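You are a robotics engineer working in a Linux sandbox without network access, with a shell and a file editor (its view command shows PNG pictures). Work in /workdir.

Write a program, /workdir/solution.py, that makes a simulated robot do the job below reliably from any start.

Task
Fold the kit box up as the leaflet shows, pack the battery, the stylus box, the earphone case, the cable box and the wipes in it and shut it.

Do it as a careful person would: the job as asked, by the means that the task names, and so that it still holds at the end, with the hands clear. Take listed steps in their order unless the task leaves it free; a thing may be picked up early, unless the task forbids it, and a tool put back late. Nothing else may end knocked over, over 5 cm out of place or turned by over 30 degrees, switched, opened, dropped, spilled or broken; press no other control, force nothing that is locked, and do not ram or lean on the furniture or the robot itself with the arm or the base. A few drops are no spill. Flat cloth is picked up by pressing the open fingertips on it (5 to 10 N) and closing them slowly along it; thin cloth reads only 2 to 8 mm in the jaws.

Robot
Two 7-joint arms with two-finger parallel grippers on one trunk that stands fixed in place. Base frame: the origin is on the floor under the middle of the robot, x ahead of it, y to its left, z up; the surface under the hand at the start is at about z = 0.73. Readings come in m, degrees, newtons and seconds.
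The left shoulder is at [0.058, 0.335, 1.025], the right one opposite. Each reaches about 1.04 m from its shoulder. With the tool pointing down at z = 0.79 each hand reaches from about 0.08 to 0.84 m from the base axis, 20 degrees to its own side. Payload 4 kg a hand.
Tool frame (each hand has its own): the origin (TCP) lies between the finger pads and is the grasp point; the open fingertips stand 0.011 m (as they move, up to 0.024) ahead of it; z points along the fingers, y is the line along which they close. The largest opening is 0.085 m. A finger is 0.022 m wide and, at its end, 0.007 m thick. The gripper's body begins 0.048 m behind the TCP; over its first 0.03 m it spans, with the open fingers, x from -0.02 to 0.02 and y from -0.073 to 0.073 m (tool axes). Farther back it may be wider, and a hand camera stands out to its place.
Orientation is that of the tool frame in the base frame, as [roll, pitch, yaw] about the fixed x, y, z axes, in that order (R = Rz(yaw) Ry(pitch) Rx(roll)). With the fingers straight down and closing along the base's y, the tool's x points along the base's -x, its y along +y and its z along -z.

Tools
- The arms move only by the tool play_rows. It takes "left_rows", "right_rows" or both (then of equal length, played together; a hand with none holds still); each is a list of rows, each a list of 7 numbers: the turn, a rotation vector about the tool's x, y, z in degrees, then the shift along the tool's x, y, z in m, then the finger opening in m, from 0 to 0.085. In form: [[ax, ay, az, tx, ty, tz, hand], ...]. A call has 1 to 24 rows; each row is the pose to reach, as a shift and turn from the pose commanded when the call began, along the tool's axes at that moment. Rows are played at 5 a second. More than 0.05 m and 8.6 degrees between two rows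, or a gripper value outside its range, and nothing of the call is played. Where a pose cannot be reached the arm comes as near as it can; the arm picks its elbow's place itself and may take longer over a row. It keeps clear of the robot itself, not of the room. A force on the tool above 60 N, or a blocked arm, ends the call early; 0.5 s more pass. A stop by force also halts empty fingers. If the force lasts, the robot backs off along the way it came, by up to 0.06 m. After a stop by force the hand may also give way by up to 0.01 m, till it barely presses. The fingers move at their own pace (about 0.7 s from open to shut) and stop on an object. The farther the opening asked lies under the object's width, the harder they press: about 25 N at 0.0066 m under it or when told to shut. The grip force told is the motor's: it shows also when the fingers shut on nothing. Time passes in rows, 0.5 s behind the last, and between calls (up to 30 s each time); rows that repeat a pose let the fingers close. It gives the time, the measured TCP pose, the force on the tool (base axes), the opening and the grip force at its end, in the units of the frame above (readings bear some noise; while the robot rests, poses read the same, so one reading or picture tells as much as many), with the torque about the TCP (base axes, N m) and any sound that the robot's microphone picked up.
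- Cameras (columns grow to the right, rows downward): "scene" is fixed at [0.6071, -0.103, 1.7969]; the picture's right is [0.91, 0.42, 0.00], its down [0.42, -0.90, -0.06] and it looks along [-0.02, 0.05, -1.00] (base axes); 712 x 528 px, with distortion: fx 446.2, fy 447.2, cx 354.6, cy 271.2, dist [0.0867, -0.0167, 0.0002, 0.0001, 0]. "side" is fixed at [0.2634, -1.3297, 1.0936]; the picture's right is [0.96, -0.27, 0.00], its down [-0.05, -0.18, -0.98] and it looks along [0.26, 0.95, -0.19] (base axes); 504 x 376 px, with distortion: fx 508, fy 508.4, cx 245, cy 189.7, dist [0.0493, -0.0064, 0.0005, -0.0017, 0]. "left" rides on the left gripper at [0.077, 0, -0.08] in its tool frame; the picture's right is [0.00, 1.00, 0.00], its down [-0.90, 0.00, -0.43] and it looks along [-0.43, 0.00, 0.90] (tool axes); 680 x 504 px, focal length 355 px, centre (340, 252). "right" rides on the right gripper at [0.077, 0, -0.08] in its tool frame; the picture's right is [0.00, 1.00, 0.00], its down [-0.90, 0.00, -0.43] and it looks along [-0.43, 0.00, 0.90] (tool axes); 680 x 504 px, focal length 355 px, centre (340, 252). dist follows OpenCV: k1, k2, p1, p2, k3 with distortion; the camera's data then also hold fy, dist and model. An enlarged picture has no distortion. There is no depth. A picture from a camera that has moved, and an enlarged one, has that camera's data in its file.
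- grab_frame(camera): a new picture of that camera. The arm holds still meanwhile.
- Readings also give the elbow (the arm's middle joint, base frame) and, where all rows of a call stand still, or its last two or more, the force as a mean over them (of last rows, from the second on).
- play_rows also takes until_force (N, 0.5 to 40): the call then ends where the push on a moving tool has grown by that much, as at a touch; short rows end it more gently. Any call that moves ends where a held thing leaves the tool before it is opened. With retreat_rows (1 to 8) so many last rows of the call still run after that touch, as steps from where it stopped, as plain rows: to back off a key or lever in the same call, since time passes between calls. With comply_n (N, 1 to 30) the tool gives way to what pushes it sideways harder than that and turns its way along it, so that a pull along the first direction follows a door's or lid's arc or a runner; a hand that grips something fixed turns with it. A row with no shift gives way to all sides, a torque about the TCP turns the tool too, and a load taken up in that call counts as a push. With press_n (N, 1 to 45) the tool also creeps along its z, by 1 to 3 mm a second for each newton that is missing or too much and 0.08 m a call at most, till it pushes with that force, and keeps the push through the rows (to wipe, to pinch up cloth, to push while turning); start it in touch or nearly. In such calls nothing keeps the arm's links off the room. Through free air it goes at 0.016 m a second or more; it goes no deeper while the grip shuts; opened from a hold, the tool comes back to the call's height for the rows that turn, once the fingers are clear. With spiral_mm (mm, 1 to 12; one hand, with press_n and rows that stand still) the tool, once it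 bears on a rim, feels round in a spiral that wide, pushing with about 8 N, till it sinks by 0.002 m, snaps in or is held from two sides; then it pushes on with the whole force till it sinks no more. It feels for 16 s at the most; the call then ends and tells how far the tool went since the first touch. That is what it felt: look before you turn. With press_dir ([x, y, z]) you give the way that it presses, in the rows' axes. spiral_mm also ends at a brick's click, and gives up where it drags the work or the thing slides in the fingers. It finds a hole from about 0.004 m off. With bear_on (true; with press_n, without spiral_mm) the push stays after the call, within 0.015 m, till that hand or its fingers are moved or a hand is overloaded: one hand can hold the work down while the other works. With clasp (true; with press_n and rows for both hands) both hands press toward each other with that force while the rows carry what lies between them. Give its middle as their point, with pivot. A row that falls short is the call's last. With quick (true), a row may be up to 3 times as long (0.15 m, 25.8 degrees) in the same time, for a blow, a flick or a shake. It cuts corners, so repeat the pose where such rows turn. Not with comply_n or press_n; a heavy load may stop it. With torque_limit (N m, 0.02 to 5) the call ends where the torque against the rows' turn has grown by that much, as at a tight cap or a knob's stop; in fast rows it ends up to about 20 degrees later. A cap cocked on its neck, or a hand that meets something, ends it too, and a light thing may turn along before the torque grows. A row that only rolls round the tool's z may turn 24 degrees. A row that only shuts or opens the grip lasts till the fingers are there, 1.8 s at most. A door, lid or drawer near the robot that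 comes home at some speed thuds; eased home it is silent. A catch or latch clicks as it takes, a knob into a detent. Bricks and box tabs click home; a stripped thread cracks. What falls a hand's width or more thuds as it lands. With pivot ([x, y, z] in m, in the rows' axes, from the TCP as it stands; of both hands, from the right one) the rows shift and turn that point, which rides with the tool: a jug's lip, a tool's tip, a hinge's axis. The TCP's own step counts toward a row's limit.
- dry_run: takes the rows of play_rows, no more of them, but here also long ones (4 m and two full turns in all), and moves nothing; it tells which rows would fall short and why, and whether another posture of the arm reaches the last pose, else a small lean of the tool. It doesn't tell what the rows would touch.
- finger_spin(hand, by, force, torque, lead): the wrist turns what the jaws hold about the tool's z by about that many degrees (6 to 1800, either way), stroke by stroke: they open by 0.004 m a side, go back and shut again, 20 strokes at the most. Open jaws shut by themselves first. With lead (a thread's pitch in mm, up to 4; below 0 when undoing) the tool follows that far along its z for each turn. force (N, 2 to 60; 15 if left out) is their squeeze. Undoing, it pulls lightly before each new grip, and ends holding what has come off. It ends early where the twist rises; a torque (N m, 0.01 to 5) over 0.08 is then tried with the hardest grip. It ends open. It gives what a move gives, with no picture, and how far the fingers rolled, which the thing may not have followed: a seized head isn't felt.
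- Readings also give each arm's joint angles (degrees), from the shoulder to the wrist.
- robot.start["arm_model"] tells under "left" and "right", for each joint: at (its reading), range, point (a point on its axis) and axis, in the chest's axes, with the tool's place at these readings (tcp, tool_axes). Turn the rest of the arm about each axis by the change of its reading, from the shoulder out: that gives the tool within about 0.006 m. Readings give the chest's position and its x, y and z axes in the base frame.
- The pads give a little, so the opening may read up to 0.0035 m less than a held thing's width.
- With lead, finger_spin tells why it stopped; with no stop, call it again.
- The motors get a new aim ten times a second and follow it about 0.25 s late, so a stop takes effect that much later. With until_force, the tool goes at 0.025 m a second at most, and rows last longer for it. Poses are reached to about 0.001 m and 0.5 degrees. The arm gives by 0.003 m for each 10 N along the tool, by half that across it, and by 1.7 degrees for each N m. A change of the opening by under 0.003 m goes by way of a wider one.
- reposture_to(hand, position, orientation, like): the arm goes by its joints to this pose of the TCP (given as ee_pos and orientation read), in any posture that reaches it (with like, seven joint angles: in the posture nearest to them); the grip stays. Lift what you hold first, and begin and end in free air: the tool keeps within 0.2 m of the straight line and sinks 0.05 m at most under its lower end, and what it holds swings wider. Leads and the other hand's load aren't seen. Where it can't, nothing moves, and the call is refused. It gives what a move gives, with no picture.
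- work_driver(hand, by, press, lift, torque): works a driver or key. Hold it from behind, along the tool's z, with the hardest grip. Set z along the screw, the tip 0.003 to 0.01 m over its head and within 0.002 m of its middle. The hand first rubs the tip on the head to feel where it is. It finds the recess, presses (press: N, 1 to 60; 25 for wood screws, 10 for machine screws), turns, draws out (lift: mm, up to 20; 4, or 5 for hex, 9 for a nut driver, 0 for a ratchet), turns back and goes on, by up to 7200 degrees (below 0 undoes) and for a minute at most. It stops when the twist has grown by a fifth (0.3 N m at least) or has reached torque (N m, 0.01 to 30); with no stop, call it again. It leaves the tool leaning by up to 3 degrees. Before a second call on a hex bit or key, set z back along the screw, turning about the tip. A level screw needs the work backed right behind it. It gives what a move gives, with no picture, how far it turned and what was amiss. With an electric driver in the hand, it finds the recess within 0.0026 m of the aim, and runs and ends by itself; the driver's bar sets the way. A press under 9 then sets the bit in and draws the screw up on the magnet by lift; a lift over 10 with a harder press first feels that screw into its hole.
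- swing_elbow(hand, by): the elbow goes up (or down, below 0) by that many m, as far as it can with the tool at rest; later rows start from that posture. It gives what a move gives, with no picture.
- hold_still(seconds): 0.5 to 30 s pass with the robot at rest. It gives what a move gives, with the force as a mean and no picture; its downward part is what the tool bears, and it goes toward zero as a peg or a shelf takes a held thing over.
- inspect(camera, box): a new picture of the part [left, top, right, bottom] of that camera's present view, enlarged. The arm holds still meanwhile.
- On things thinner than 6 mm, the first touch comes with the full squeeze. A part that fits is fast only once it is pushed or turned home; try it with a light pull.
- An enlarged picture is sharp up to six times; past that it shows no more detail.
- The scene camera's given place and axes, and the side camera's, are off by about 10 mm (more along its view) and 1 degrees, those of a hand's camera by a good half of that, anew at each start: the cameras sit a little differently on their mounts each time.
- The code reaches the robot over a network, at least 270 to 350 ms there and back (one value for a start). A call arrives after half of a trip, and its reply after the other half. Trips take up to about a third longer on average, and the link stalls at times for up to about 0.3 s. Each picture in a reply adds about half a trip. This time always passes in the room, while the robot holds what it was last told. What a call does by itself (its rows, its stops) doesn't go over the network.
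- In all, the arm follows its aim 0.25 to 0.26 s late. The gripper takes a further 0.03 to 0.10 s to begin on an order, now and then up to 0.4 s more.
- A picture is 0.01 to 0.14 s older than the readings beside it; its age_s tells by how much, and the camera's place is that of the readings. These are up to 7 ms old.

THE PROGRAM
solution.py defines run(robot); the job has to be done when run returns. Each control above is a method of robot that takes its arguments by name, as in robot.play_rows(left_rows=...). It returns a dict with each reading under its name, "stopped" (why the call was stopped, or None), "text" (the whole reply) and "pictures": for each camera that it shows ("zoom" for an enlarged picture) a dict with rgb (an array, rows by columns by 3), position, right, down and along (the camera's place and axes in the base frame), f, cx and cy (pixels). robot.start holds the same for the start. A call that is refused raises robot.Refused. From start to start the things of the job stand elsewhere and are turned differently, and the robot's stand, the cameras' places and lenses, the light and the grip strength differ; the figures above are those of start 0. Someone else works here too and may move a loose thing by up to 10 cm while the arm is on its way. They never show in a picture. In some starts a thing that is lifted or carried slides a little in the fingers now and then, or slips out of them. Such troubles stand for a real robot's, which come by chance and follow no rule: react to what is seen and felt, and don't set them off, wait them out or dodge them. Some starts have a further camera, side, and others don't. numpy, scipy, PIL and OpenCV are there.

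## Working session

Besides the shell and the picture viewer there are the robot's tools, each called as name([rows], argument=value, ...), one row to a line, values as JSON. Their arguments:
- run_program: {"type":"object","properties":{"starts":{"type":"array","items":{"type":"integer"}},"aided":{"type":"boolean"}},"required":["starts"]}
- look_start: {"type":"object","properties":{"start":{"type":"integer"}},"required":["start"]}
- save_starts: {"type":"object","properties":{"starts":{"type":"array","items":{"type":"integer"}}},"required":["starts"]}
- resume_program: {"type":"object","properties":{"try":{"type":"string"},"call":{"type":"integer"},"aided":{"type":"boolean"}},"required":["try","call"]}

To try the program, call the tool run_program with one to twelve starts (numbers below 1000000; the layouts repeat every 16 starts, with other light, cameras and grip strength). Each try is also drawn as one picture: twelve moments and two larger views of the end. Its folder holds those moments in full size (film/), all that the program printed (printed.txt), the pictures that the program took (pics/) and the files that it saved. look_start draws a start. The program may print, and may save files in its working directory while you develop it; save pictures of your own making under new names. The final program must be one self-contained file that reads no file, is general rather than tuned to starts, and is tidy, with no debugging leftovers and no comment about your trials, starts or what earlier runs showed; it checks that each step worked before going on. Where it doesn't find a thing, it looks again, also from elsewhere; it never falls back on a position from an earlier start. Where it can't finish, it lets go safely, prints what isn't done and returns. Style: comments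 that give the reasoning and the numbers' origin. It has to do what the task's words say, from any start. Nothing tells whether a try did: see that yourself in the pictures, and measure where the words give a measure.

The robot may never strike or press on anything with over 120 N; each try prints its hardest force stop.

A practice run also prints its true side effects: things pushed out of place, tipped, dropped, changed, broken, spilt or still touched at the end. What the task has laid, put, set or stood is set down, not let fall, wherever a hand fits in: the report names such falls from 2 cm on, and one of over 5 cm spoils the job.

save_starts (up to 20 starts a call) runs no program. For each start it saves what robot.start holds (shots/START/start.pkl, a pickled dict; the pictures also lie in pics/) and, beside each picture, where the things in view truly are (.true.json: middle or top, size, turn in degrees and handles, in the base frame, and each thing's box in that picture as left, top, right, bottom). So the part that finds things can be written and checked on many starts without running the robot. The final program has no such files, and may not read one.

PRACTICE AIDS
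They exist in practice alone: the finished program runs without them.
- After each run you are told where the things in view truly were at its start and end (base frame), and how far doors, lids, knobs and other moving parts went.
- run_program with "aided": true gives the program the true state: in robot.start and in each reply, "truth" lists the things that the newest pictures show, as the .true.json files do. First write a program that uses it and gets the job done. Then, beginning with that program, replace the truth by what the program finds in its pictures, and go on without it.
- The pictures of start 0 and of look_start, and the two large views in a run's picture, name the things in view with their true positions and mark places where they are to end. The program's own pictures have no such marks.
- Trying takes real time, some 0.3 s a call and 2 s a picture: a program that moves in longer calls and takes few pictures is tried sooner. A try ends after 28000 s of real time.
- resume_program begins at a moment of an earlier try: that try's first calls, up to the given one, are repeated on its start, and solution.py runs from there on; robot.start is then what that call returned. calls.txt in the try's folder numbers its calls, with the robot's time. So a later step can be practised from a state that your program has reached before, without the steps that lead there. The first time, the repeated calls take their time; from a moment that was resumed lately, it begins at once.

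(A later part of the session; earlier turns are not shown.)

View /workdir/runs/063_start267/film.png

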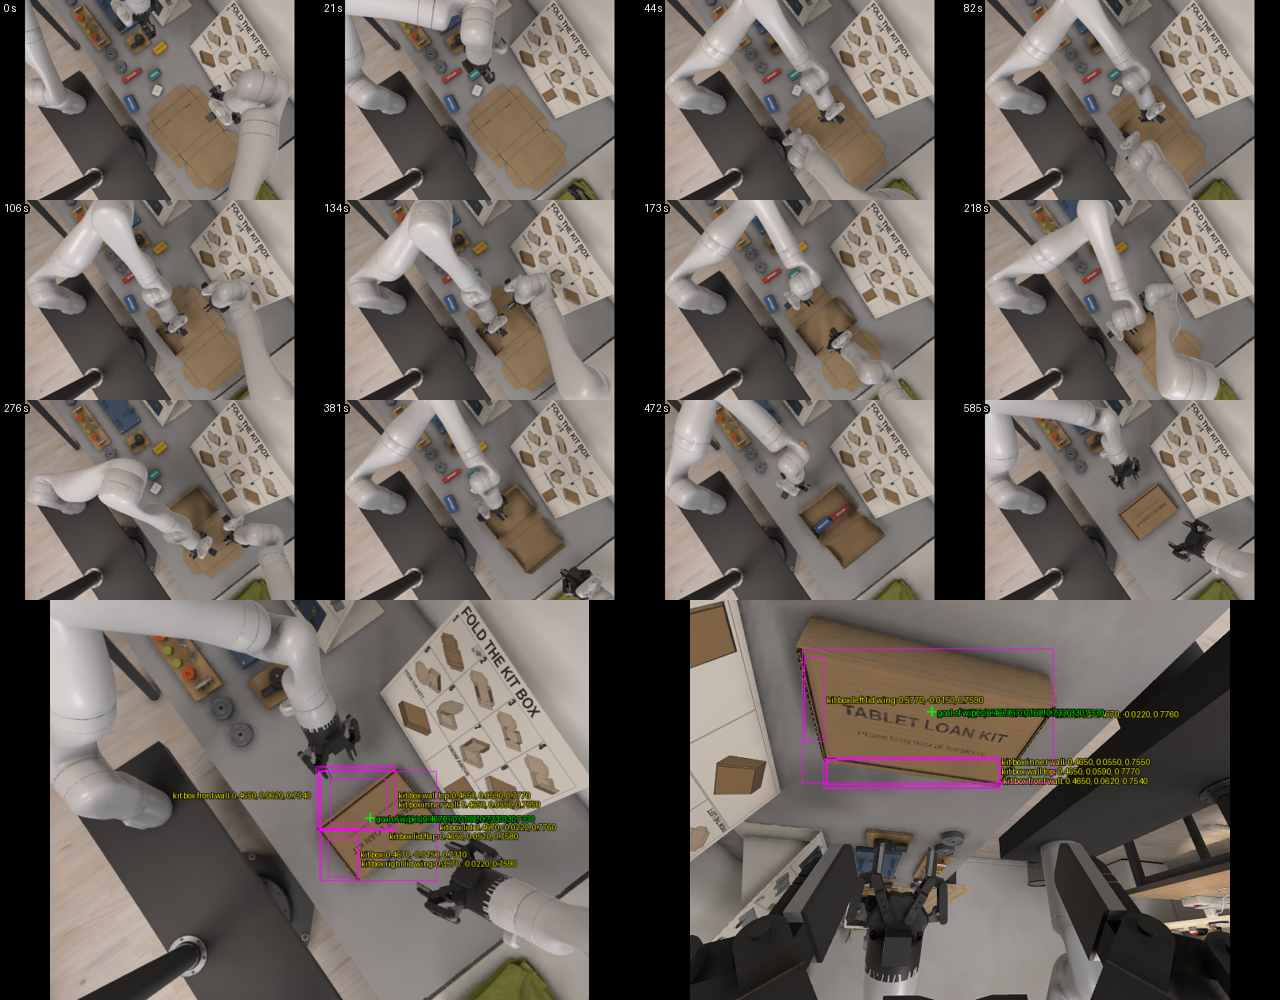

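run_program(starts=[269,270,271,272,274,276,283,284,285,286,287,288])

```text
start 269: the program ran to its end; ended at 336 s after 158 calls; force stops 0; side effects: none; picture: runs/064_start269/film.png
truly, at the start (base frame, m): kit box middle [0.491, -0.204, 0.731], turned 177.0 degrees; battery middle [0.401, 0.024, 0.739], turned -94.0 degrees; kit box inside top [0.491, -0.206, 0.733], turned 177.0 degrees; stylus box middle [0.466, 0.118, 0.738], turned -75.0 degrees; earphone case middle [0.586, 0.058, 0.739], turned 178.0 degrees; cable box middle [0.67, 0.16, 0.739], turned 68.0 degrees; wipes middle [0.655, 0.033, 0.738], turned -154.0 degrees; grey castor wheel middle [0.433, 0.208, 0.739], turned -90.0 degrees; castor body middle [0.574, 0.268, 0.757], turned -90.0 degrees; kit box back wall middle [0.485, -0.303, 0.731], turned to -0.0 degrees (shut 90.0, open 0.0); grey castor wheel middle [0.433, 0.292, 0.739], turned -90.0 degrees; kit box front wall middle [0.497, -0.105, 0.731], turned to -0.0 degrees (shut 90.0, open 0.0); kit box inner wall middle [0.5, -0.054, 0.731], turned to 0.0 degrees (shut 90.0, open 0.0); kit box left side middle [0.63, -0.213, 0.731], turned to 0.0 degrees (shut 90.0, open 0.0); kit box wall top middle [0.499, -0.079, 0.731], turned to -0.0 degrees (shut 90.0, open 0.0); kit box right side middle [0.352, -0.196, 0.731], turned to 0.0 degrees (shut 90.0, open 0.0)
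truly, at the end (base frame, m): kit box middle [0.543, -0.202, 0.731], turned 177.0 degrees; battery middle [0.401, 0.024, 0.739], turned -94.0 degrees; kit box inside top [0.543, -0.204, 0.733], turned 177.0 degrees; stylus box middle [0.466, 0.118, 0.738], turned -75.0 degrees; earphone case middle [0.586, 0.058, 0.739], turned 178.0 degrees; cable box middle [0.67, 0.16, 0.739], turned 68.0 degrees; wipes middle [0.655, 0.033, 0.738], turned -154.0 degrees; kit box right front ear middle [0.453, -0.123, 0.759], turned to 87.9 degrees (shut 90.0, open 0.0); kit box left front ear middle [0.637, -0.133, 0.758], turned to 89.7 degrees (shut 90.0, open 0.0); kit box right side middle [0.422, -0.196, 0.754], turned to 78.4 degrees (shut 90.0, open 0.0); kit box left side middle [0.662, -0.208, 0.754], turned to 82.5 degrees (shut 90.0, open 0.0); kit box inner wall middle [0.55, -0.064, 0.754], turned to 58.8 degrees (shut 90.0, open 0.0); kit box front wall middle [0.548, -0.103, 0.733], turned to 2.9 degrees (shut 90.0, open 0.0); kit box wall top middle [0.549, -0.077, 0.734], turned to 2.2 degrees (shut 90.0, open 0.0); kit box left back ear middle [0.634, -0.275, 0.757], turned to 100.1 degrees (shut 90.0, open 0.0); kit box right back ear middle [0.443, -0.27, 0.759], turned to 91.0 degrees (shut 90.0, open 0.0)
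truly, parts that move: kit box back wall turns from 90 (shut) to 0 (open) degrees: -0 at the start, -0.1 to 0.3 on the way, 0 at the end; kit box front wall turns from 90 (shut) to 0 (open) degrees: -0 at the start, -0.2 to 12.1 on the way, 2.9 at the end; kit box inner wall turns from 90 (shut) to 0 (open) degrees: 0 at the start, 0 to 113.3 on the way, 58.8 at the end; kit box left side turns from 90 (shut) to 0 (open) degrees: 0 at the start, 0 to 147.1 on the way, 82.5 at the end; kit box wall top turns from 90 (shut) to 0 (open) degrees: -0 at the start, -0 to 15.7 on the way, 2.2 at the end; kit box right side turns from 90 (shut) to 0 (open) degrees: 0 at the start, 0 to 147.8 on the way, 78.4 at the end; kit box right lid wing turns from 90 (shut) to 0 (open) degrees: 0 at the start, 0 to 0.1 on the way, 0.1 at the end; kit box lid turns from 90 (shut) to 0 (open) degrees: 0 at the start, -0.3 to 0 on the way, -0.3 at the end
Stopped: the front wall's tabs did not click home. Not done: roll and lock the front wall, square up the box, crease the lid's flaps, raise the back wall, pack the things, shut the lid.

start 270: the program ran to its end; ended at 619 s after 322 calls; force stops 0; side effects: none; picture: runs/064_start270/film.png
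truly, at the start (base frame, m): kit box middle [0.559, -0.154, 0.731], turned 180.0 degrees; battery middle [0.463, 0.057, 0.739], turned -98.0 degrees; kit box inside top [0.559, -0.156, 0.733], turned 180.0 degrees; stylus box middle [0.47, 0.138, 0.738], turned 87.0 degrees; earphone case middle [0.596, 0.108, 0.739], turned -3.0 degrees; cable box middle [0.676, 0.085, 0.739], turned -88.0 degrees; wipes middle [0.719, 0.019, 0.738], turned -96.0 degrees; kit box back wall middle [0.558, -0.253, 0.731], turned to -0.0 degrees (shut 90.0, open 0.0); kit box right side middle [0.419, -0.154, 0.731], turned to 0.0 degrees (shut 90.0, open 0.0); kit box right back ear middle [0.419, -0.253, 0.731], turned to 0.0 degrees (shut 90.0, open 0.0); kit box front wall middle [0.559, -0.055, 0.731], turned to -0.0 degrees (shut 90.0, open 0.0); kit box right front ear middle [0.42, -0.052, 0.731], turned to -0.0 degrees (shut 90.0, open 0.0); kit box lid middle [0.558, -0.347, 0.731], turned to 0.0 degrees (shut 90.0, open 0.0); kit box wall top middle [0.559, -0.029, 0.731], turned to -0.0 degrees (shut 90.0, open 0.0); kit box right lid wing middle [0.429, -0.35, 0.731], turned to 0.0 degrees (shut 90.0, open 0.0); kit box left side middle [0.698, -0.154, 0.731], turned to 0.0 degrees (shut 90.0, open 0.0)
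truly, at the end (base frame, m): kit box middle [0.575, -0.111, 0.731], turned -179.0 degrees; battery middle [0.52, -0.142, 0.742], turned -89.0 degrees; kit box inside top [0.575, -0.112, 0.733], turned -179.0 degrees; stylus box middle [0.619, -0.15, 0.741], turned 92.0 degrees; earphone case middle [0.512, -0.087, 0.742], turned 2.0 degrees; cable box middle [0.638, -0.094, 0.742], turned -178.0 degrees; wipes middle [0.574, -0.086, 0.741], turned -178.0 degrees; kit box wall top middle [0.573, -0.037, 0.777], turned to 89.4 degrees (shut 90.0, open 0.0); kit box front wall middle [0.573, -0.034, 0.754], turned to 89.3 degrees (shut 90.0, open 0.0); kit box inner wall middle [0.574, -0.041, 0.755], turned to 89.7 degrees (shut 90.0, open 0.0); kit box lid flap middle [0.574, -0.045, 0.752], turned to 87.0 degrees (shut 90.0, open 0.0); kit box right front ear middle [0.485, -0.039, 0.754], turned to 89.6 degrees (shut 90.0, open 0.0); kit box left front ear middle [0.661, -0.035, 0.754], turned to 89.6 degrees (shut 90.0, open 0.0); kit box lid middle [0.575, -0.116, 0.774], turned to 93.1 degrees (shut 90.0, open 0.0); kit box back wall middle [0.577, -0.188, 0.754], turned to 89.3 degrees (shut 90.0, open 0.0); kit box right lid wing middle [0.465, -0.117, 0.756], turned to 95.7 degrees (shut 90.0, open 0.0)
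truly, parts that move: kit box back wall turns from 90 (shut) to 0 (open) degrees: -0 at the start, -0.1 to 90.8 on the way, 89.3 at the end; kit box right side turns from 90 (shut) to 0 (open) degrees: 0 at the start, 0 to 146.5 on the way, 89.4 at the end; kit box right back ear turns from 90 (shut) to 0 (open) degrees: 0 at the start, -27.1 to 172 on the way, 89.5 at the end; kit box front wall turns from 90 (shut) to 0 (open) degrees: -0 at the start, -0.2 to 92.6 on the way, 89.3 at the end; kit box right front ear turns from 90 (shut) to 0 (open) degrees: -0 at the start, -27.1 to 172 on the way, 89.6 at the end; kit box lid turns from 90 (shut) to 0 (open) degrees: 0 at the start, -2 to 93.1 on the way, 93.1 at the end; kit box wall top turns from 90 (shut) to 0 (open) degrees: -0 at the start, -0 to 93.9 on the way, 89.4 at the end; kit box right lid wing turns from 90 (shut) to 0 (open) degrees: 0 at the start, 0 to 172 on the way, 95.7 at the end
The box is folded, packed and shut.

start 271: the program ran to its end; ended at 600 s after 318 calls; force stops 0; side effects: none; picture: runs/064_start271/film.png
truly, at the start (base frame, m): kit box middle [0.46, -0.09, 0.731], turned -163.0 degrees; battery middle [0.413, 0.182, 0.739], turned 10.0 degrees; kit box inside top [0.46, -0.092, 0.733], turned -163.0 degrees; stylus box middle [0.34, 0.17, 0.738], turned -162.0 degrees; earphone case middle [0.495, 0.182, 0.739], turned -103.0 degrees; cable box middle [0.587, 0.225, 0.739], turned 173.0 degrees; wipes middle [0.611, 0.13, 0.738], turned -71.0 degrees; castor body middle [0.524, 0.368, 0.757], turned -90.0 degrees; body rest middle [0.53, 0.368, 0.745], turned -90.0 degrees; castor stem middle [0.383, 0.465, 0.758], turned -90.0 degrees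; grey castor wheel middle [0.383, 0.392, 0.739], turned -90.0 degrees; grey castor wheel middle [0.383, 0.308, 0.739], turned -90.0 degrees; castor axle middle [0.401, 0.546, 0.771], turned -90.0 degrees; brake disc middle [0.367, 0.508, 0.752], turned -90.0 degrees; kit box back wall middle [0.488, -0.185, 0.731], turned to -0.0 degrees (shut 90.0, open 0.0); kit box lid middle [0.515, -0.275, 0.731], turned to 0.0 degrees (shut 90.0, open 0.0)
truly, at the end (base frame, m): kit box middle [0.48, -0.056, 0.731], turned -179.0 degrees; battery middle [0.423, -0.093, 0.742], turned 91.0 degrees; kit box inside top [0.48, -0.058, 0.733], turned -179.0 degrees; stylus box middle [0.529, -0.098, 0.741], turned -89.0 degrees; earphone case middle [0.418, -0.037, 0.742], turned -179.0 degrees; cable box middle [0.544, -0.044, 0.742], turned -179.0 degrees; wipes middle [0.481, -0.037, 0.741], turned 1.0 degrees; kit box wall top middle [0.478, 0.017, 0.777], turned to 90.0 degrees (shut 90.0, open 0.0); kit box front wall middle [0.478, 0.02, 0.754], turned to 89.4 degrees (shut 90.0, open 0.0); kit box inner wall middle [0.478, 0.013, 0.754], turned to 89.2 degrees (shut 90.0, open 0.0); kit box lid flap middle [0.478, 0.009, 0.752], turned to 84.4 degrees (shut 90.0, open 0.0); kit box left front ear middle [0.566, 0.019, 0.754], turned to 89.6 degrees (shut 90.0, open 0.0); kit box right front ear middle [0.39, 0.015, 0.754], turned to 89.6 degrees (shut 90.0, open 0.0); kit box lid middle [0.48, -0.063, 0.773], turned to 95.0 degrees (shut 90.0, open 0.0); kit box left lid wing middle [0.59, -0.059, 0.756], turned to 95.5 degrees (shut 90.0, open 0.0); kit box left side middle [0.596, -0.054, 0.754], turned to 89.6 degrees (shut 90.0, open 0.0)
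truly, parts that move: kit box back wall turns from 90 (shut) to 0 (open) degrees: -0 at the start, -0.2 to 90.8 on the way, 87.4 at the end; kit box lid turns from 90 (shut) to 0 (open) degrees: 0 at the start, -2.4 to 95.1 on the way, 95 at the end; kit box right lid wing turns from 90 (shut) to 0 (open) degrees: 0 at the start, 0 to 172 on the way, 95.7 at the end; kit box inner wall turns from 90 (shut) to 0 (open) degrees: 0 at the start, -2.6 to 128.7 on the way, 89.2 at the end; kit box lid flap turns from 90 (shut) to 0 (open) degrees: 0 at the start, 0 to 118.4 on the way, 84.4 at the end; kit box wall top turns from 90 (shut) to 0 (open) degrees: -0 at the start, -0 to 93.9 on the way, 90 at the end; kit box front wall turns from 90 (shut) to 0 (open) degrees: -0 at the start, -0.2 to 93.6 on the way, 89.4 at the end; kit box left front ear turns from 90 (shut) to 0 (open) degrees: -0 at the start, -28.2 to 172 on the way, 89.6 at the end
The box is folded, packed and shut.

start 272: the program ran to its end; ended at 605 s after 318 calls; force stops 0; side effects: none; picture: runs/064_start272/film.png
truly, at the start (base frame, m): kit box middle [0.548, -0.18, 0.731], turned -161.0 degrees; battery middle [0.438, 0.074, 0.739], turned -85.0 degrees; kit box inside top [0.548, -0.181, 0.733], turned -161.0 degrees; stylus box middle [0.464, 0.147, 0.738], turned 72.0 degrees; earphone case middle [0.611, 0.062, 0.739], turned -70.0 degrees; cable box middle [0.592, 0.156, 0.739], turned -15.0 degrees; wipes middle [0.698, 0.207, 0.738], turned 10.0 degrees; kit box right side middle [0.416, -0.224, 0.731], turned to 0.0 degrees (shut 90.0, open 0.0); kit box front wall middle [0.516, -0.085, 0.731], turned to -0.0 degrees (shut 90.0, open 0.0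); kit box back wall middle [0.579, -0.274, 0.731], turned to -0.0 degrees (shut 90.0, open 0.0); kit box wall top middle [0.508, -0.061, 0.731], turned to -0.0 degrees (shut 90.0, open 0.0); kit box right back ear middle [0.447, -0.317, 0.731], turned to 0.0 degrees (shut 90.0, open 0.0); kit box right front ear middle [0.384, -0.127, 0.731], turned to -0.0 degrees (shut 90.0, open 0.0); kit box inner wall middle [0.5, -0.037, 0.731], turned to 0.0 degrees (shut 90.0, open 0.0); castor body middle [0.574, 0.317, 0.757], turned -90.0 degrees; grey castor wheel middle [0.433, 0.258, 0.739], turned -90.0 degrees
truly, at the end (base frame, m): kit box middle [0.523, -0.149, 0.731], turned -179.0 degrees; battery middle [0.471, -0.185, 0.742], turned -88.0 degrees; kit box inside top [0.523, -0.151, 0.733], turned -179.0 degrees; stylus box middle [0.572, -0.189, 0.741], turned 91.0 degrees; earphone case middle [0.459, -0.125, 0.742], turned 1.0 degrees; cable box middle [0.587, -0.133, 0.742], turned 1.0 degrees; wipes middle [0.522, -0.126, 0.741], turned 1.0 degrees; kit box wall top middle [0.522, -0.076, 0.777], turned to 90.1 degrees (shut 90.0, open 0.0); kit box front wall middle [0.521, -0.073, 0.754], turned to 89.3 degrees (shut 90.0, open 0.0); kit box inner wall middle [0.522, -0.08, 0.754], turned to 89.0 degrees (shut 90.0, open 0.0); kit box lid flap middle [0.522, -0.084, 0.752], turned to 86.9 degrees (shut 90.0, open 0.0); kit box left front ear middle [0.61, -0.074, 0.754], turned to 89.6 degrees (shut 90.0, open 0.0); kit box right front ear middle [0.434, -0.078, 0.754], turned to 89.6 degrees (shut 90.0, open 0.0); kit box lid middle [0.523, -0.155, 0.773], turned to 93.2 degrees (shut 90.0, open 0.0); kit box back wall middle [0.525, -0.226, 0.754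], turned to 89.4 degrees (shut 90.0, open 0.0); kit box left lid wing middle [0.633, -0.151, 0.756], turned to 95.6 degrees (shut 90.0, open 0.0)
truly, parts that move: kit box right side turns from 90 (shut) to 0 (open) degrees: 0 at the start, 0 to 147 on the way, 89.5 at the end; kit box front wall turns from 90 (shut) to 0 (open) degrees: -0 at the start, -0.2 to 92.5 on the way, 89.3 at the end; kit box back wall turns from 90 (shut) to 0 (open) degrees: -0 at the start, -0.2 to 90.8 on the way, 89.4 at the end; kit box wall top turns from 90 (shut) to 0 (open) degrees: -0 at the start, -0.1 to 93.9 on the way, 90.1 at the end; kit box right back ear turns from 90 (shut) to 0 (open) degrees: 0 at the start, -28 to 172 on the way, 98.2 at the end; kit box right front ear turns from 90 (shut) to 0 (open) degrees: -0 at the start, -28 to 172 on the way, 89.6 at the end; kit box inner wall turns from 90 (shut) to 0 (open) degrees: 0 at the start, -0.4 to 127.1 on the way, 89 at the end; kit box right lid wing turns from 90 (shut) to 0 (open) degrees: 0 at the start, 0 to 172 on the way, 95.9 at the end
The box is folded, packed and shut.

start 274: the program ran to its end; ended at 607 s after 336 calls; force stops 0; side effects: none; picture: runs/064_start274/film.png
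truly, at the start (base frame, m): kit box middle [0.407, -0.14, 0.731], turned -155.0 degrees; battery middle [0.31, 0.117, 0.739], turned -88.0 degrees; kit box inside top [0.408, -0.142, 0.733], turned -155.0 degrees; stylus box middle [0.223, 0.148, 0.738], turned -166.0 degrees; earphone case middle [0.438, 0.104, 0.739], turned -79.0 degrees; cable box middle [0.442, 0.207, 0.739], turned 49.0 degrees; wipes middle [0.531, 0.131, 0.738], turned -159.0 degrees; kit box left side middle [0.533, -0.082, 0.731], turned to 0.0 degrees (shut 90.0, open 0.0); kit box front wall middle [0.365, -0.05, 0.731], turned to -0.0 degrees (shut 90.0, open 0.0); castor body middle [0.424, 0.367, 0.757], turned -90.0 degrees; kit box back wall middle [0.449, -0.23, 0.731], turned to 0.0 degrees (shut 90.0, open 0.0); kit box wall top middle [0.355, -0.027, 0.731], turned to -0.0 degrees (shut 90.0, open 0.0); kit box left front ear middle [0.491, 0.011, 0.731], turned to 0.0 degrees (shut 90.0, open 0.0); kit box left back ear middle [0.575, -0.171, 0.731], turned to 0.0 degrees (shut 90.0, open 0.0); kit box inner wall middle [0.344, -0.004, 0.731], turned to 0.0 degrees (shut 90.0, open 0.0); body rest middle [0.43, 0.368, 0.745], turned -90.0 degrees
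truly, at the end (base frame, m): kit box middle [0.439, -0.119, 0.731], turned -179.0 degrees; battery middle [0.385, -0.152, 0.742], turned -89.0 degrees; kit box inside top [0.439, -0.121, 0.733], turned -179.0 degrees; stylus box middle [0.488, -0.16, 0.741], turned 91.0 degrees; earphone case middle [0.374, -0.095, 0.742], turned 1.0 degrees; cable box middle [0.504, -0.103, 0.742], turned 1.0 degrees; wipes middle [0.438, -0.096, 0.741], turned -179.0 degrees; kit box wall top middle [0.438, -0.046, 0.777], turned to 88.5 degrees (shut 90.0, open 0.0); kit box front wall middle [0.438, -0.042, 0.754], turned to 89.3 degrees (shut 90.0, open 0.0); kit box inner wall middle [0.438, -0.049, 0.755], turned to 90.6 degrees (shut 90.0, open 0.0); kit box lid flap middle [0.438, -0.054, 0.755], turned to 86.5 degrees (shut 90.0, open 0.0); kit box left front ear middle [0.526, -0.045, 0.754], turned to 89.6 degrees (shut 90.0, open 0.0); kit box right front ear middle [0.35, -0.047, 0.754], turned to 89.6 degrees (shut 90.0, open 0.0); kit box lid middle [0.439, -0.126, 0.775], turned to 93.2 degrees (shut 90.0, open 0.0); kit box back wall middle [0.44, -0.197, 0.754], turned to 87.9 degrees (shut 90.0, open 0.0); kit box left lid wing middle [0.549, -0.122, 0.758], turned to 95.8 degrees (shut 90.0, open 0.0)
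truly, parts that move: kit box left side turns from 90 (shut) to 0 (open) degrees: 0 at the start, 0 to 147.8 on the way, 89.5 at the end; kit box front wall turns from 90 (shut) to 0 (open) degrees: -0 at the start, -0.2 to 91.8 on the way, 89.3 at the end; kit box back wall turns from 90 (shut) to 0 (open) degrees: 0 at the start, -0.8 to 90.8 on the way, 87.9 at the end; kit box wall top turns from 90 (shut) to 0 (open) degrees: -0 at the start, -1 to 93.9 on the way, 88.5 at the end; kit box left front ear turns from 90 (shut) to 0 (open) degrees: 0 at the start, -29.6 to 172 on the way, 89.6 at the end; kit box left back ear turns from 90 (shut) to 0 (open) degrees: 0 at the start, -29.6 to 172 on the way, 91.1 at the end; kit box inner wall turns from 90 (shut) to 0 (open) degrees: 0 at the start, 0 to 127.7 on the way, 90.6 at the end; kit box right lid wing turns from 90 (shut) to 0 (open) degrees: 0 at the start, 0 to 172 on the way, 95.6 at the end
The box is folded, packed and shut.

start 276: the program ran to its end; ended at 604 s after 322 calls; force stops 0; side effects: none; picture: runs/064_start276/film.png
truly, at the start (base frame, m): kit box middle [0.476, -0.128, 0.731], turned -178.0 degrees; battery middle [0.321, 0.09, 0.739], turned -101.0 degrees; kit box inside top [0.476, -0.129, 0.733], turned -178.0 degrees; stylus box middle [0.264, 0.197, 0.738], turned 5.0 degrees; earphone case middle [0.513, 0.198, 0.739], turned -53.0 degrees; cable box middle [0.487, 0.112, 0.739], turned 155.0 degrees; wipes middle [0.584, 0.116, 0.738], turned 141.0 degrees; kit box left side middle [0.615, -0.123, 0.731], turned to 0.0 degrees (shut 90.0, open 0.0); castor body middle [0.474, 0.318, 0.757], turned -90.0 degrees; kit box front wall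 middle [0.472, -0.028, 0.731], turned to -0.0 degrees (shut 90.0, open 0.0); kit box back wall middle [0.479, -0.227, 0.731], turned to -0.0 degrees (shut 90.0, open 0.0); kit box left front ear middle [0.611, -0.021, 0.731], turned to -0.0 degrees (shut 90.0, open 0.0); kit box wall top middle [0.471, -0.003, 0.731], turned to -0.0 degrees (shut 90.0, open 0.0); kit box left back ear middle [0.618, -0.221, 0.731], turned to 0.0 degrees (shut 90.0, open 0.0); body rest middle [0.48, 0.318, 0.745], turned -90.0 degrees; leaflet middle [0.768, -0.007, 0.863], turned -92.0 degrees
truly, at the end (base frame, m): kit box middle [0.457, -0.074, 0.731], turned -179.0 degrees; battery middle [0.404, -0.108, 0.742], turned -89.0 degrees; kit box inside top [0.457, -0.076, 0.733], turned -179.0 degrees; stylus box middle [0.507, -0.114, 0.741], turned -88.0 degrees; earphone case middle [0.391, -0.051, 0.742], turned 1.0 degrees; cable box middle [0.52, -0.058, 0.742], turned -179.0 degrees; wipes middle [0.456, -0.051, 0.741], turned -178.0 degrees; kit box wall top middle [0.455, -0.001, 0.777], turned to 89.1 degrees (shut 90.0, open 0.0); kit box front wall middle [0.455, 0.003, 0.754], turned to 89.3 degrees (shut 90.0, open 0.0); kit box inner wall middle [0.455, -0.005, 0.755], turned to 90.0 degrees (shut 90.0, open 0.0); kit box lid flap middle [0.455, -0.009, 0.754], turned to 86.2 degrees (shut 90.0, open 0.0); kit box right front ear middle [0.367, -0.003, 0.754], turned to 89.6 degrees (shut 90.0, open 0.0); kit box left front ear middle [0.543, 0.001, 0.754], turned to 89.6 degrees (shut 90.0, open 0.0); kit box lid middle [0.457, -0.081, 0.774], turned to 93.6 degrees (shut 90.0, open 0.0); kit box right lid wing middle [0.346, -0.081, 0.757], turned to 95.7 degrees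 (shut 90.0, open 0.0); kit box left lid wing middle [0.567, -0.076, 0.757], turned to 95.8 degrees (shut 90.0, open 0.0)
truly, parts that move: kit box left side turns from 90 (shut) to 0 (open) degrees: 0 at the start, 0 to 146.3 on the way, 89.5 at the end; kit box front wall turns from 90 (shut) to 0 (open) degrees: -0 at the start, -0.2 to 92.3 on the way, 89.3 at the end; kit box back wall turns from 90 (shut) to 0 (open) degrees: -0 at the start, -0.2 to 90.8 on the way, 88.2 at the end; kit box left front ear turns from 90 (shut) to 0 (open) degrees: -0 at the start, -26 to 172 on the way, 89.6 at the end; kit box wall top turns from 90 (shut) to 0 (open) degrees: -0 at the start, -0.5 to 93.9 on the way, 89.1 at the end; kit box left back ear turns from 90 (shut) to 0 (open) degrees: 0 at the start, -26 to 172 on the way, 90.4 at the end; kit box lid flap turns from 90 (shut) to 0 (open) degrees: 0 at the start, 0 to 121.1 on the way, 86.2 at the end; kit box right lid wing turns from 90 (shut) to 0 (open) degrees: 0 at the start, 0 to 172 on the way, 95.7 at the end
The box is folded, packed and shut.

start 283: the program ran to its end; ended at 571 s after 318 calls; force stops 0; side effects: none; picture: runs/064_start283/film.png
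truly, at the start (base frame, m): kit box middle [0.43, -0.067, 0.731], turned -177.0 degrees; battery middle [0.271, 0.177, 0.739], turned 170.0 degrees; kit box inside top [0.43, -0.069, 0.733], turned -177.0 degrees; stylus box middle [0.354, 0.29, 0.738], turned -91.0 degrees; earphone case middle [0.413, 0.157, 0.739], turned -59.0 degrees; cable box middle [0.551, 0.323, 0.739], turned 94.0 degrees; wipes middle [0.448, 0.23, 0.738], turned -89.0 degrees; kit box front wall middle [0.424, 0.032, 0.731], turned to -0.0 degrees (shut 90.0, open 0.0); kit box wall top middle [0.422, 0.058, 0.731], turned to -0.0 degrees (shut 90.0, open 0.0); kit box inner wall middle [0.421, 0.083, 0.731], turned to 0.0 degrees (shut 90.0, open 0.0); kit box left front ear middle [0.563, 0.043, 0.731], turned to -0.0 degrees (shut 90.0, open 0.0); kit box left side middle [0.569, -0.059, 0.731], turned to 0.0 degrees (shut 90.0, open 0.0); kit box back wall middle [0.435, -0.166, 0.731], turned to -0.0 degrees (shut 90.0, open 0.0); kit box right front ear middle [0.285, 0.027, 0.731], turned to -0.0 degrees (shut 90.0, open 0.0); kit box right side middle [0.291, -0.075, 0.731], turned to 0.0 degrees (shut 90.0, open 0.0); kit box left back ear middle [0.574, -0.157, 0.731], turned to 0.0 degrees (shut 90.0, open 0.0)
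truly, at the end (base frame, m): kit box middle [0.463, -0.02, 0.731], turned -179.0 degrees; battery middle [0.409, -0.056, 0.742], turned 91.0 degrees; kit box inside top [0.463, -0.021, 0.733], turned -179.0 degrees; stylus box middle [0.512, -0.062, 0.741], turned -89.0 degrees; earphone case middle [0.4, 0.002, 0.742], turned 1.0 degrees; cable box middle [0.528, -0.004, 0.742], turned -179.0 degrees; wipes middle [0.463, 0.004, 0.741], turned 1.0 degrees; kit box wall top middle [0.462, 0.054, 0.776], turned to 90.7 degrees (shut 90.0, open 0.0); kit box front wall middle [0.462, 0.057, 0.754], turned to 89.4 degrees (shut 90.0, open 0.0); kit box inner wall middle [0.462, 0.05, 0.754], turned to 88.4 degrees (shut 90.0, open 0.0); kit box lid flap middle [0.462, 0.046, 0.752], turned to 85.8 degrees (shut 90.0, open 0.0); kit box left front ear middle [0.55, 0.055, 0.754], turned to 89.6 degrees (shut 90.0, open 0.0); kit box right front ear middle [0.374, 0.053, 0.754], turned to 89.6 degrees (shut 90.0, open 0.0); kit box lid middle [0.463, -0.026, 0.773], turned to 94.0 degrees (shut 90.0, open 0.0); kit box left lid wing middle [0.573, -0.023, 0.756], turned to 95.3 degrees (shut 90.0, open 0.0); kit box left side middle [0.58, -0.018, 0.754], turned to 89.6 degrees (shut 90.0, open 0.0)
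truly, parts that move: kit box front wall turns from 90 (shut) to 0 (open) degrees: -0 at the start, -0.2 to 91.4 on the way, 89.4 at the end; kit box wall top turns from 90 (shut) to 0 (open) degrees: -0 at the start, -0.2 to 93.9 on the way, 90.7 at the end; kit box inner wall turns from 90 (shut) to 0 (open) degrees: 0 at the start, -0.9 to 126.6 on the way, 88.4 at the end; kit box left front ear turns from 90 (shut) to 0 (open) degrees: -0 at the start, -24.8 to 172 on the way, 89.6 at the end; kit box left side turns from 90 (shut) to 0 (open) degrees: 0 at the start, 0 to 145.9 on the way, 89.6 at the end; kit box back wall turns from 90 (shut) to 0 (open) degrees: -0 at the start, -0.5 to 90.9 on the way, 88.5 at the end; kit box right front ear turns from 90 (shut) to 0 (open) degrees: -0 at the start, -35.4 to 172 on the way, 89.6 at the end; kit box right side turns from 90 (shut) to 0 (open) degrees: 0 at the start, 0 to 149.3 on the way, 89.5 at the end
The box is folded, packed and shut.

start 284: the program ran to its end; ended at 647 s after 328 calls; force stops 0; side effects: none; picture: runs/064_start284/film.png
truly, at the start (base frame, m): kit box middle [0.6, -0.242, 0.731], turned -177.0 degrees; battery middle [0.477, -0.01, 0.739], turned -114.0 degrees; kit box inside top [0.6, -0.244, 0.733], turned -177.0 degrees; stylus box middle [0.503, 0.081, 0.738], turned 108.0 degrees; earphone case middle [0.752, -0.057, 0.739], turned -101.0 degrees; cable box middle [0.63, 0.084, 0.739], turned 135.0 degrees; wipes middle [0.746, 0.071, 0.738], turned 4.0 degrees; grey castor wheel middle [0.483, 0.158, 0.739], turned -90.0 degrees; kit box right side middle [0.461, -0.249, 0.731], turned to 0.0 degrees (shut 90.0, open 0.0); castor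 body middle [0.624, 0.217, 0.757], turned -90.0 degrees; kit box right back ear middle [0.467, -0.348, 0.731], turned to 0.0 degrees (shut 90.0, open 0.0); kit box right front ear middle [0.456, -0.148, 0.731], turned to -0.0 degrees (shut 90.0, open 0.0); grey castor wheel middle [0.483, 0.242, 0.739], turned -90.0 degrees; body rest middle [0.63, 0.218, 0.745], turned -90.0 degrees; kit box back wall middle [0.605, -0.341, 0.731], turned to -0.0 degrees (shut 90.0, open 0.0); kit box front wall middle [0.595, -0.143, 0.731], turned to -0.0 degrees (shut 90.0, open 0.0)
truly, at the end (base frame, m): kit box middle [0.568, -0.201, 0.731], turned -179.0 degrees; battery middle [0.516, -0.234, 0.742], turned -88.0 degrees; kit box inside top [0.568, -0.203, 0.733], turned -179.0 degrees; stylus box middle [0.618, -0.238, 0.741], turned 92.0 degrees; earphone case middle [0.505, -0.181, 0.742], turned -178.0 degrees; cable box middle [0.632, -0.179, 0.742], turned -178.0 degrees; wipes middle [0.568, -0.174, 0.741], turned 2.0 degrees; kit box wall top middle [0.566, -0.127, 0.777], turned to 87.5 degrees (shut 90.0, open 0.0); kit box front wall middle [0.566, -0.124, 0.754], turned to 89.3 degrees (shut 90.0, open 0.0); kit box inner wall middle [0.566, -0.131, 0.755], turned to 91.6 degrees (shut 90.0, open 0.0); kit box lid flap middle [0.566, -0.135, 0.752], turned to 86.1 degrees (shut 90.0, open 0.0); kit box right front ear middle [0.478, -0.13, 0.754], turned to 89.6 degrees (shut 90.0, open 0.0); kit box left front ear middle [0.654, -0.125, 0.754], turned to 89.6 degrees (shut 90.0, open 0.0); kit box lid middle [0.568, -0.207, 0.773], turned to 93.9 degrees (shut 90.0, open 0.0); kit box back wall middle [0.57, -0.278, 0.754], turned to 88.8 degrees (shut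 90.0, open 0.0); kit box right lid wing middle [0.458, -0.207, 0.756], turned to 95.6 degrees (shut 90.0, open 0.0)
truly, parts that move: kit box right side turns from 90 (shut) to 0 (open) degrees: 0 at the start, 0 to 146.1 on the way, 89.5 at the end; kit box right back ear turns from 90 (shut) to 0 (open) degrees: 0 at the start, -25.8 to 172 on the way, 98.8 at the end; kit box right front ear turns from 90 (shut) to 0 (open) degrees: -0 at the start, -25.9 to 172 on the way, 89.6 at the end; kit box back wall turns from 90 (shut) to 0 (open) degrees: -0 at the start, -0.1 to 90.9 on the way, 88.8 at the end; kit box front wall turns from 90 (shut) to 0 (open) degrees: -0 at the start, -0.2 to 91.7 on the way, 89.3 at the end; kit box right lid wing turns from 90 (shut) to 0 (open) degrees: 0 at the start, 0 to 172 on the way, 95.6 at the end; kit box lid flap turns from 90 (shut) to 0 (open) degrees: 0 at the start, 0 to 118.5 on the way, 86.1 at the end; kit box inner wall turns from 90 (shut) to 0 (open) degrees: 0 at the start, -0.6 to 127.6 on the way, 91.6 at the end
The box is folded, packed and shut.

start 285: the program ran to its end; ended at 638 s after 326 calls; force stops 0; side effects: none; picture: runs/064_start285/film.png
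truly, at the start (base frame, m): kit box middle [0.491, -0.204, 0.731], turned 177.0 degrees; battery middle [0.401, 0.024, 0.739], turned -94.0 degrees; kit box inside top [0.491, -0.206, 0.733], turned 177.0 degrees; stylus box middle [0.466, 0.118, 0.738], turned -75.0 degrees; earphone case middle [0.586, 0.058, 0.739], turned 178.0 degrees; cable box middle [0.67, 0.16, 0.739], turned 68.0 degrees; wipes middle [0.655, 0.033, 0.738], turned -154.0 degrees; castor body middle [0.574, 0.268, 0.757], turned -90.0 degrees; kit box back wall middle [0.485, -0.303, 0.731], turned to -0.0 degrees (shut 90.0, open 0.0); kit box front wall middle [0.497, -0.105, 0.731], turned to -0.0 degrees (shut 90.0, open 0.0); grey castor wheel middle [0.433, 0.208, 0.739], turned -90.0 degrees; kit box left side middle [0.63, -0.213, 0.731], turned to 0.0 degrees (shut 90.0, open 0.0); kit box wall top middle [0.499, -0.079, 0.731], turned to -0.0 degrees (shut 90.0, open 0.0); body rest middle [0.58, 0.268, 0.745], turned -90.0 degrees; kit box right side middle [0.352, -0.196, 0.731], turned to 0.0 degrees (shut 90.0, open 0.0); kit box inner wall middle [0.5, -0.054, 0.731], turned to 0.0 degrees (shut 90.0, open 0.0)
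truly, at the end (base frame, m): kit box middle [0.53, -0.161, 0.731], turned -179.0 degrees; battery middle [0.474, -0.196, 0.742], turned -89.0 degrees; kit box inside top [0.53, -0.162, 0.733], turned -179.0 degrees; stylus box middle [0.581, -0.199, 0.741], turned -88.0 degrees; earphone case middle [0.467, -0.136, 0.742], turned -178.0 degrees; cable box middle [0.594, -0.143, 0.742], turned 1.0 degrees; wipes middle [0.529, -0.138, 0.741], turned -179.0 degrees; kit box wall top middle [0.528, -0.087, 0.777], turned to 90.1 degrees (shut 90.0, open 0.0); kit box front wall middle [0.528, -0.084, 0.754], turned to 89.3 degrees (shut 90.0, open 0.0); kit box inner wall middle [0.528, -0.091, 0.754], turned to 89.0 degrees (shut 90.0, open 0.0); kit box lid flap middle [0.528, -0.095, 0.752], turned to 86.0 degrees (shut 90.0, open 0.0); kit box left front ear middle [0.616, -0.085, 0.754], turned to 89.6 degrees (shut 90.0, open 0.0); kit box right front ear middle [0.44, -0.089, 0.754], turned to 89.6 degrees (shut 90.0, open 0.0); kit box lid middle [0.53, -0.167, 0.774], turned to 93.8 degrees (shut 90.0, open 0.0); kit box back wall middle [0.531, -0.238, 0.754], turned to 88.5 degrees (shut 90.0, open 0.0); kit box left lid wing middle [0.64, -0.162, 0.756], turned to 95.4 degrees (shut 90.0, open 0.0)
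truly, parts that move: kit box back wall turns from 90 (shut) to 0 (open) degrees: -0 at the start, -0.1 to 90.9 on the way, 88.5 at the end; kit box front wall turns from 90 (shut) to 0 (open) degrees: -0 at the start, -0.2 to 90.7 on the way, 89.3 at the end; kit box left side turns from 90 (shut) to 0 (open) degrees: 0 at the start, 0 to 146.4 on the way, 89.5 at the end; kit box wall top turns from 90 (shut) to 0 (open) degrees: -0 at the start, -0 to 93.8 on the way, 90.1 at the end; kit box right side turns from 90 (shut) to 0 (open) degrees: 0 at the start, 0 to 147.5 on the way, 89.5 at the end; kit box inner wall turns from 90 (shut) to 0 (open) degrees: 0 at the start, -1.2 to 126.6 on the way, 89 at the end; kit box right lid wing turns from 90 (shut) to 0 (open) degrees: 0 at the start, 0 to 172 on the way, 95.8 at the end; kit box lid turns from 90 (shut) to 0 (open) degrees: 0 at the start, -2.5 to 93.8 on the way, 93.8 at the end
The box is folded, packed and shut.

start 286: the program ran to its end; ended at 626 s after 324 calls; force stops 0; side effects: none; picture: runs/064_start286/film.png
truly, at the start (base frame, m): kit box middle [0.558, -0.154, 0.731], turned 180.0 degrees; battery middle [0.463, 0.057, 0.739], turned -98.0 degrees; kit box inside top [0.558, -0.156, 0.733], turned 180.0 degrees; stylus box middle [0.47, 0.138, 0.738], turned 87.0 degrees; earphone case middle [0.596, 0.107, 0.739], turned -3.0 degrees; cable box middle [0.676, 0.085, 0.739], turned -88.0 degrees; wipes middle [0.719, 0.018, 0.738], turned -96.0 degrees; grey castor wheel middle [0.483, 0.208, 0.739], turned -90.0 degrees; grey castor wheel middle [0.483, 0.292, 0.739], turned -90.0 degrees; castor stem middle [0.483, 0.365, 0.758], turned -90.0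 degrees; castor body middle [0.624, 0.267, 0.757], turned -90.0 degrees; brake disc middle [0.467, 0.408, 0.752], turned -90.0 degrees; body rest middle [0.63, 0.268, 0.745], turned -90.0 degrees; castor axle middle [0.501, 0.446, 0.771], turned -90.0 degrees; kit box right side middle [0.419, -0.154, 0.731], turned to 0.0 degrees (shut 90.0, open 0.0); hub cap middle [0.461, 0.45, 0.748], turned -90.0 degrees
truly, at the end (base frame, m): kit box middle [0.579, -0.105, 0.731], turned -179.0 degrees; battery middle [0.528, -0.14, 0.742], turned -88.0 degrees; kit box inside top [0.579, -0.107, 0.733], turned -179.0 degrees; stylus box middle [0.63, -0.144, 0.741], turned 91.0 degrees; earphone case middle [0.517, -0.083, 0.742], turned 2.0 degrees; cable box middle [0.643, -0.088, 0.742], turned -179.0 degrees; wipes middle [0.579, -0.083, 0.741], turned -179.0 degrees; kit box wall top middle [0.578, -0.032, 0.777], turned to 89.8 degrees (shut 90.0, open 0.0); kit box front wall middle [0.578, -0.028, 0.754], turned to 89.3 degrees (shut 90.0, open 0.0); kit box inner wall middle [0.578, -0.036, 0.755], turned to 89.3 degrees (shut 90.0, open 0.0); kit box lid flap middle [0.578, -0.04, 0.756], turned to 86.7 degrees (shut 90.0, open 0.0); kit box right front ear middle [0.49, -0.033, 0.754], turned to 89.6 degrees (shut 90.0, open 0.0); kit box left front ear middle [0.666, -0.03, 0.754], turned to 89.6 degrees (shut 90.0, open 0.0); kit box lid middle [0.579, -0.112, 0.775], turned to 93.0 degrees (shut 90.0, open 0.0); kit box back wall middle [0.581, -0.183, 0.754], turned to 87.9 degrees (shut 90.0, open 0.0); kit box right lid wing middle [0.469, -0.111, 0.758], turned to 96.4 degrees (shut 90.0, open 0.0)
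truly, parts that move: kit box right side turns from 90 (shut) to 0 (open) degrees: 0 at the start, 0 to 146.6 on the way, 89.4 at the end; kit box right front ear turns from 90 (shut) to 0 (open) degrees: -0 at the start, -27.2 to 172 on the way, 89.6 at the end; kit box right lid wing turns from 90 (shut) to 0 (open) degrees: 0 at the start, 0 to 172 on the way, 96.4 at the end; kit box lid flap turns from 90 (shut) to 0 (open) degrees: 0 at the start, 0 to 121 on the way, 86.7 at the end; kit box inner wall turns from 90 (shut) to 0 (open) degrees: 0 at the start, -2.9 to 129.7 on the way, 89.3 at the end; kit box lid turns from 90 (shut) to 0 (open) degrees: 0 at the start, -2.3 to 93 on the way, 93 at the end; kit box wall top turns from 90 (shut) to 0 (open) degrees: -0 at the start, -0 to 93.8 on the way, 89.8 at the end; kit box front wall turns from 90 (shut) to 0 (open) degrees: -0 at the start, -0.2 to 92.1 on the way, 89.3 at the end
The box is folded, packed and shut.

start 287: the program ran to its end; ended at 609 s after 319 calls; force stops 0; side effects: none; picture: runs/064_start287/film.png
truly, at the start (base frame, m): kit box middle [0.46, -0.09, 0.731], turned -163.0 degrees; battery middle [0.413, 0.181, 0.739], turned 10.0 degrees; kit box inside top [0.46, -0.092, 0.733], turned -163.0 degrees; stylus box middle [0.34, 0.17, 0.738], turned -162.0 degrees; earphone case middle [0.495, 0.182, 0.739], turned -103.0 degrees; cable box middle [0.587, 0.225, 0.739], turned 173.0 degrees; wipes middle [0.611, 0.129, 0.738], turned -71.0 degrees; kit box left side middle [0.593, -0.051, 0.731], turned to 0.0 degrees (shut 90.0, open 0.0); kit box left back ear middle [0.621, -0.145, 0.731], turned to 0.0 degrees (shut 90.0, open 0.0);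 kit box back wall middle [0.488, -0.186, 0.731], turned to -0.0 degrees (shut 90.0, open 0.0); castor body middle [0.524, 0.367, 0.757], turned -90.0 degrees; kit box left front ear middle [0.564, 0.047, 0.731], turned to -0.0 degrees (shut 90.0, open 0.0); kit box front wall middle [0.431, 0.005, 0.731], turned to -0.0 degrees (shut 90.0, open 0.0); kit box wall top middle [0.424, 0.03, 0.731], turned to -0.0 degrees (shut 90.0, open 0.0); body rest middle [0.53, 0.368, 0.745], turned -90.0 degrees; leaflet middle [0.8, -0.069, 0.863], turned -85.0 degrees
truly, at the end (base frame, m): kit box middle [0.476, -0.059, 0.731], turned -179.0 degrees; battery middle [0.427, -0.093, 0.742], turned 91.0 degrees; kit box inside top [0.476, -0.061, 0.733], turned -179.0 degrees; stylus box middle [0.527, -0.099, 0.741], turned -89.0 degrees; earphone case middle [0.413, -0.037, 0.742], turned -179.0 degrees; cable box middle [0.54, -0.043, 0.742], turned -179.0 degrees; wipes middle [0.476, -0.038, 0.741], turned 0.0 degrees; kit box wall top middle [0.475, 0.014, 0.777], turned to 90.6 degrees (shut 90.0, open 0.0); kit box front wall middle [0.475, 0.018, 0.754], turned to 89.4 degrees (shut 90.0, open 0.0); kit box inner wall middle [0.475, 0.011, 0.754], turned to 88.5 degrees (shut 90.0, open 0.0); kit box lid flap middle [0.475, 0.007, 0.752], turned to 87.1 degrees (shut 90.0, open 0.0); kit box right front ear middle [0.387, 0.013, 0.754], turned to 89.6 degrees (shut 90.0, open 0.0); kit box left front ear middle [0.563, 0.015, 0.754], turned to 89.6 degrees (shut 90.0, open 0.0); kit box lid middle [0.476, -0.064, 0.773], turned to 93.0 degrees (shut 90.0, open 0.0); kit box back wall middle [0.477, -0.136, 0.754], turned to 89.6 degrees (shut 90.0, open 0.0); kit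 box right lid wing middle [0.366, -0.063, 0.756], turned to 96.1 degrees (shut 90.0, open 0.0)
truly, parts that move: kit box left side turns from 90 (shut) to 0 (open) degrees: 0 at the start, 0 to 147.6 on the way, 89.5 at the end; kit box left back ear turns from 90 (shut) to 0 (open) degrees: 0 at the start, -28.9 to 172 on the way, 98.4 at the end; kit box back wall turns from 90 (shut) to 0 (open) degrees: -0 at the start, -0.2 to 90.8 on the way, 89.6 at the end; kit box left front ear turns from 90 (shut) to 0 (open) degrees: -0 at the start, -29 to 172 on the way, 89.6 at the end; kit box front wall turns from 90 (shut) to 0 (open) degrees: -0 at the start, -0.2 to 92.2 on the way, 89.4 at the end; kit box wall top turns from 90 (shut) to 0 (open) degrees: -0 at the start, -0.6 to 93.9 on the way, 90.6 at the end; kit box right lid wing turns from 90 (shut) to 0 (open) degrees: 0 at the start, 0 to 172 on the way, 96.1 at the end; kit box lid flap turns from 90 (shut) to 0 (open) degrees: 0 at the start, 0 to 119 on the way, 87.1 at the end
The box is folded, packed and shut.

start 288: the program ran to its end; ended at 608 s after 323 calls; force stops 0; side effects: none; picture: runs/064_start288/film.png
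truly, at the start (base frame, m): kit box middle [0.548, -0.179, 0.731], turned -161.0 degrees; battery middle [0.438, 0.074, 0.739], turned -85.0 degrees; kit box inside top [0.548, -0.181, 0.733], turned -161.0 degrees; stylus box middle [0.464, 0.147, 0.738], turned 72.0 degrees; earphone case middle [0.611, 0.062, 0.739], turned -70.0 degrees; cable box middle [0.591, 0.156, 0.739], turned -15.0 degrees; wipes middle [0.697, 0.207, 0.738], turned 10.0 degrees; kit box front wall middle [0.516, -0.085, 0.731], turned to -0.0 degrees (shut 90.0, open 0.0); kit box wall top middle [0.508, -0.061, 0.731], turned to -0.0 degrees (shut 90.0, open 0.0); kit box inner wall middle [0.5, -0.037, 0.731], turned to 0.0 degrees (shut 90.0, open 0.0); kit box right side middle [0.416, -0.224, 0.731], turned to 0.0 degrees (shut 90.0, open 0.0); kit box back wall middle [0.579, -0.274, 0.731], turned to -0.0 degrees (shut 90.0, open 0.0); kit box right front ear middle [0.384, -0.127, 0.731], turned to -0.0 degrees (shut 90.0, open 0.0); kit box left side middle [0.68, -0.135, 0.731], turned to 0.0 degrees (shut 90.0, open 0.0); kit box left front ear middle [0.647, -0.039, 0.731], turned to -0.0 degrees (shut 90.0, open 0.0); kit box right back ear middle [0.448, -0.317, 0.731], turned to 0.0 degrees (shut 90.0, open 0.0)
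truly, at the end (base frame, m): kit box middle [0.526, -0.155, 0.731], turned -179.0 degrees; battery middle [0.471, -0.186, 0.742], turned -89.0 degrees; kit box inside top [0.526, -0.157, 0.733], turned -179.0 degrees; stylus box middle [0.577, -0.194, 0.741], turned 91.0 degrees; earphone case middle [0.461, -0.131, 0.742], turned 1.0 degrees; cable box middle [0.588, -0.137, 0.742], turned 1.0 degrees; wipes middle [0.525, -0.131, 0.741], turned 1.0 degrees; kit box wall top middle [0.524, -0.082, 0.777], turned to 90.1 degrees (shut 90.0, open 0.0); kit box front wall middle [0.524, -0.078, 0.754], turned to 89.3 degrees (shut 90.0, open 0.0); kit box inner wall middle [0.524, -0.085, 0.754], turned to 89.0 degrees (shut 90.0, open 0.0); kit box lid flap middle [0.524, -0.089, 0.752], turned to 86.8 degrees (shut 90.0, open 0.0); kit box right front ear middle [0.436, -0.084, 0.754], turned to 89.6 degrees (shut 90.0, open 0.0); kit box left front ear middle [0.612, -0.08, 0.754], turned to 89.6 degrees (shut 90.0, open 0.0); kit box lid middle [0.526, -0.161, 0.773], turned to 93.2 degrees (shut 90.0, open 0.0); kit box back wall middle [0.528, -0.232, 0.754], turned to 89.3 degrees (shut 90.0, open 0.0); kit box right lid wing middle [0.416, -0.161, 0.756], turned to 95.4 degrees (shut 90.0, open 0.0)
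truly, parts that move: kit box front wall turns from 90 (shut) to 0 (open) degrees: -0 at the start, -0.2 to 91.1 on the way, 89.3 at the end; kit box wall top turns from 90 (shut) to 0 (open) degrees: -0 at the start, -0 to 93.9 on the way, 90.1 at the end; kit box inner wall turns from 90 (shut) to 0 (open) degrees: 0 at the start, -1.1 to 127.4 on the way, 89 at the end; kit box right side turns from 90 (shut) to 0 (open) degrees: 0 at the start, 0 to 146.1 on the way, 89.5 at the end; kit box back wall turns from 90 (shut) to 0 (open) degrees: -0 at the start, -0.2 to 90.9 on the way, 89.3 at the end; kit box right front ear turns from 90 (shut) to 0 (open) degrees: -0 at the start, -25.9 to 172 on the way, 89.6 at the end; kit box left side turns from 90 (shut) to 0 (open) degrees: 0 at the start, 0 to 147.5 on the way, 89.5 at the end; kit box left front ear turns from 90 (shut) to 0 (open) degrees: -0 at the start, -28.7 to 172 on the way, 89.6 at the end
The box is folded, packed and shut.
```

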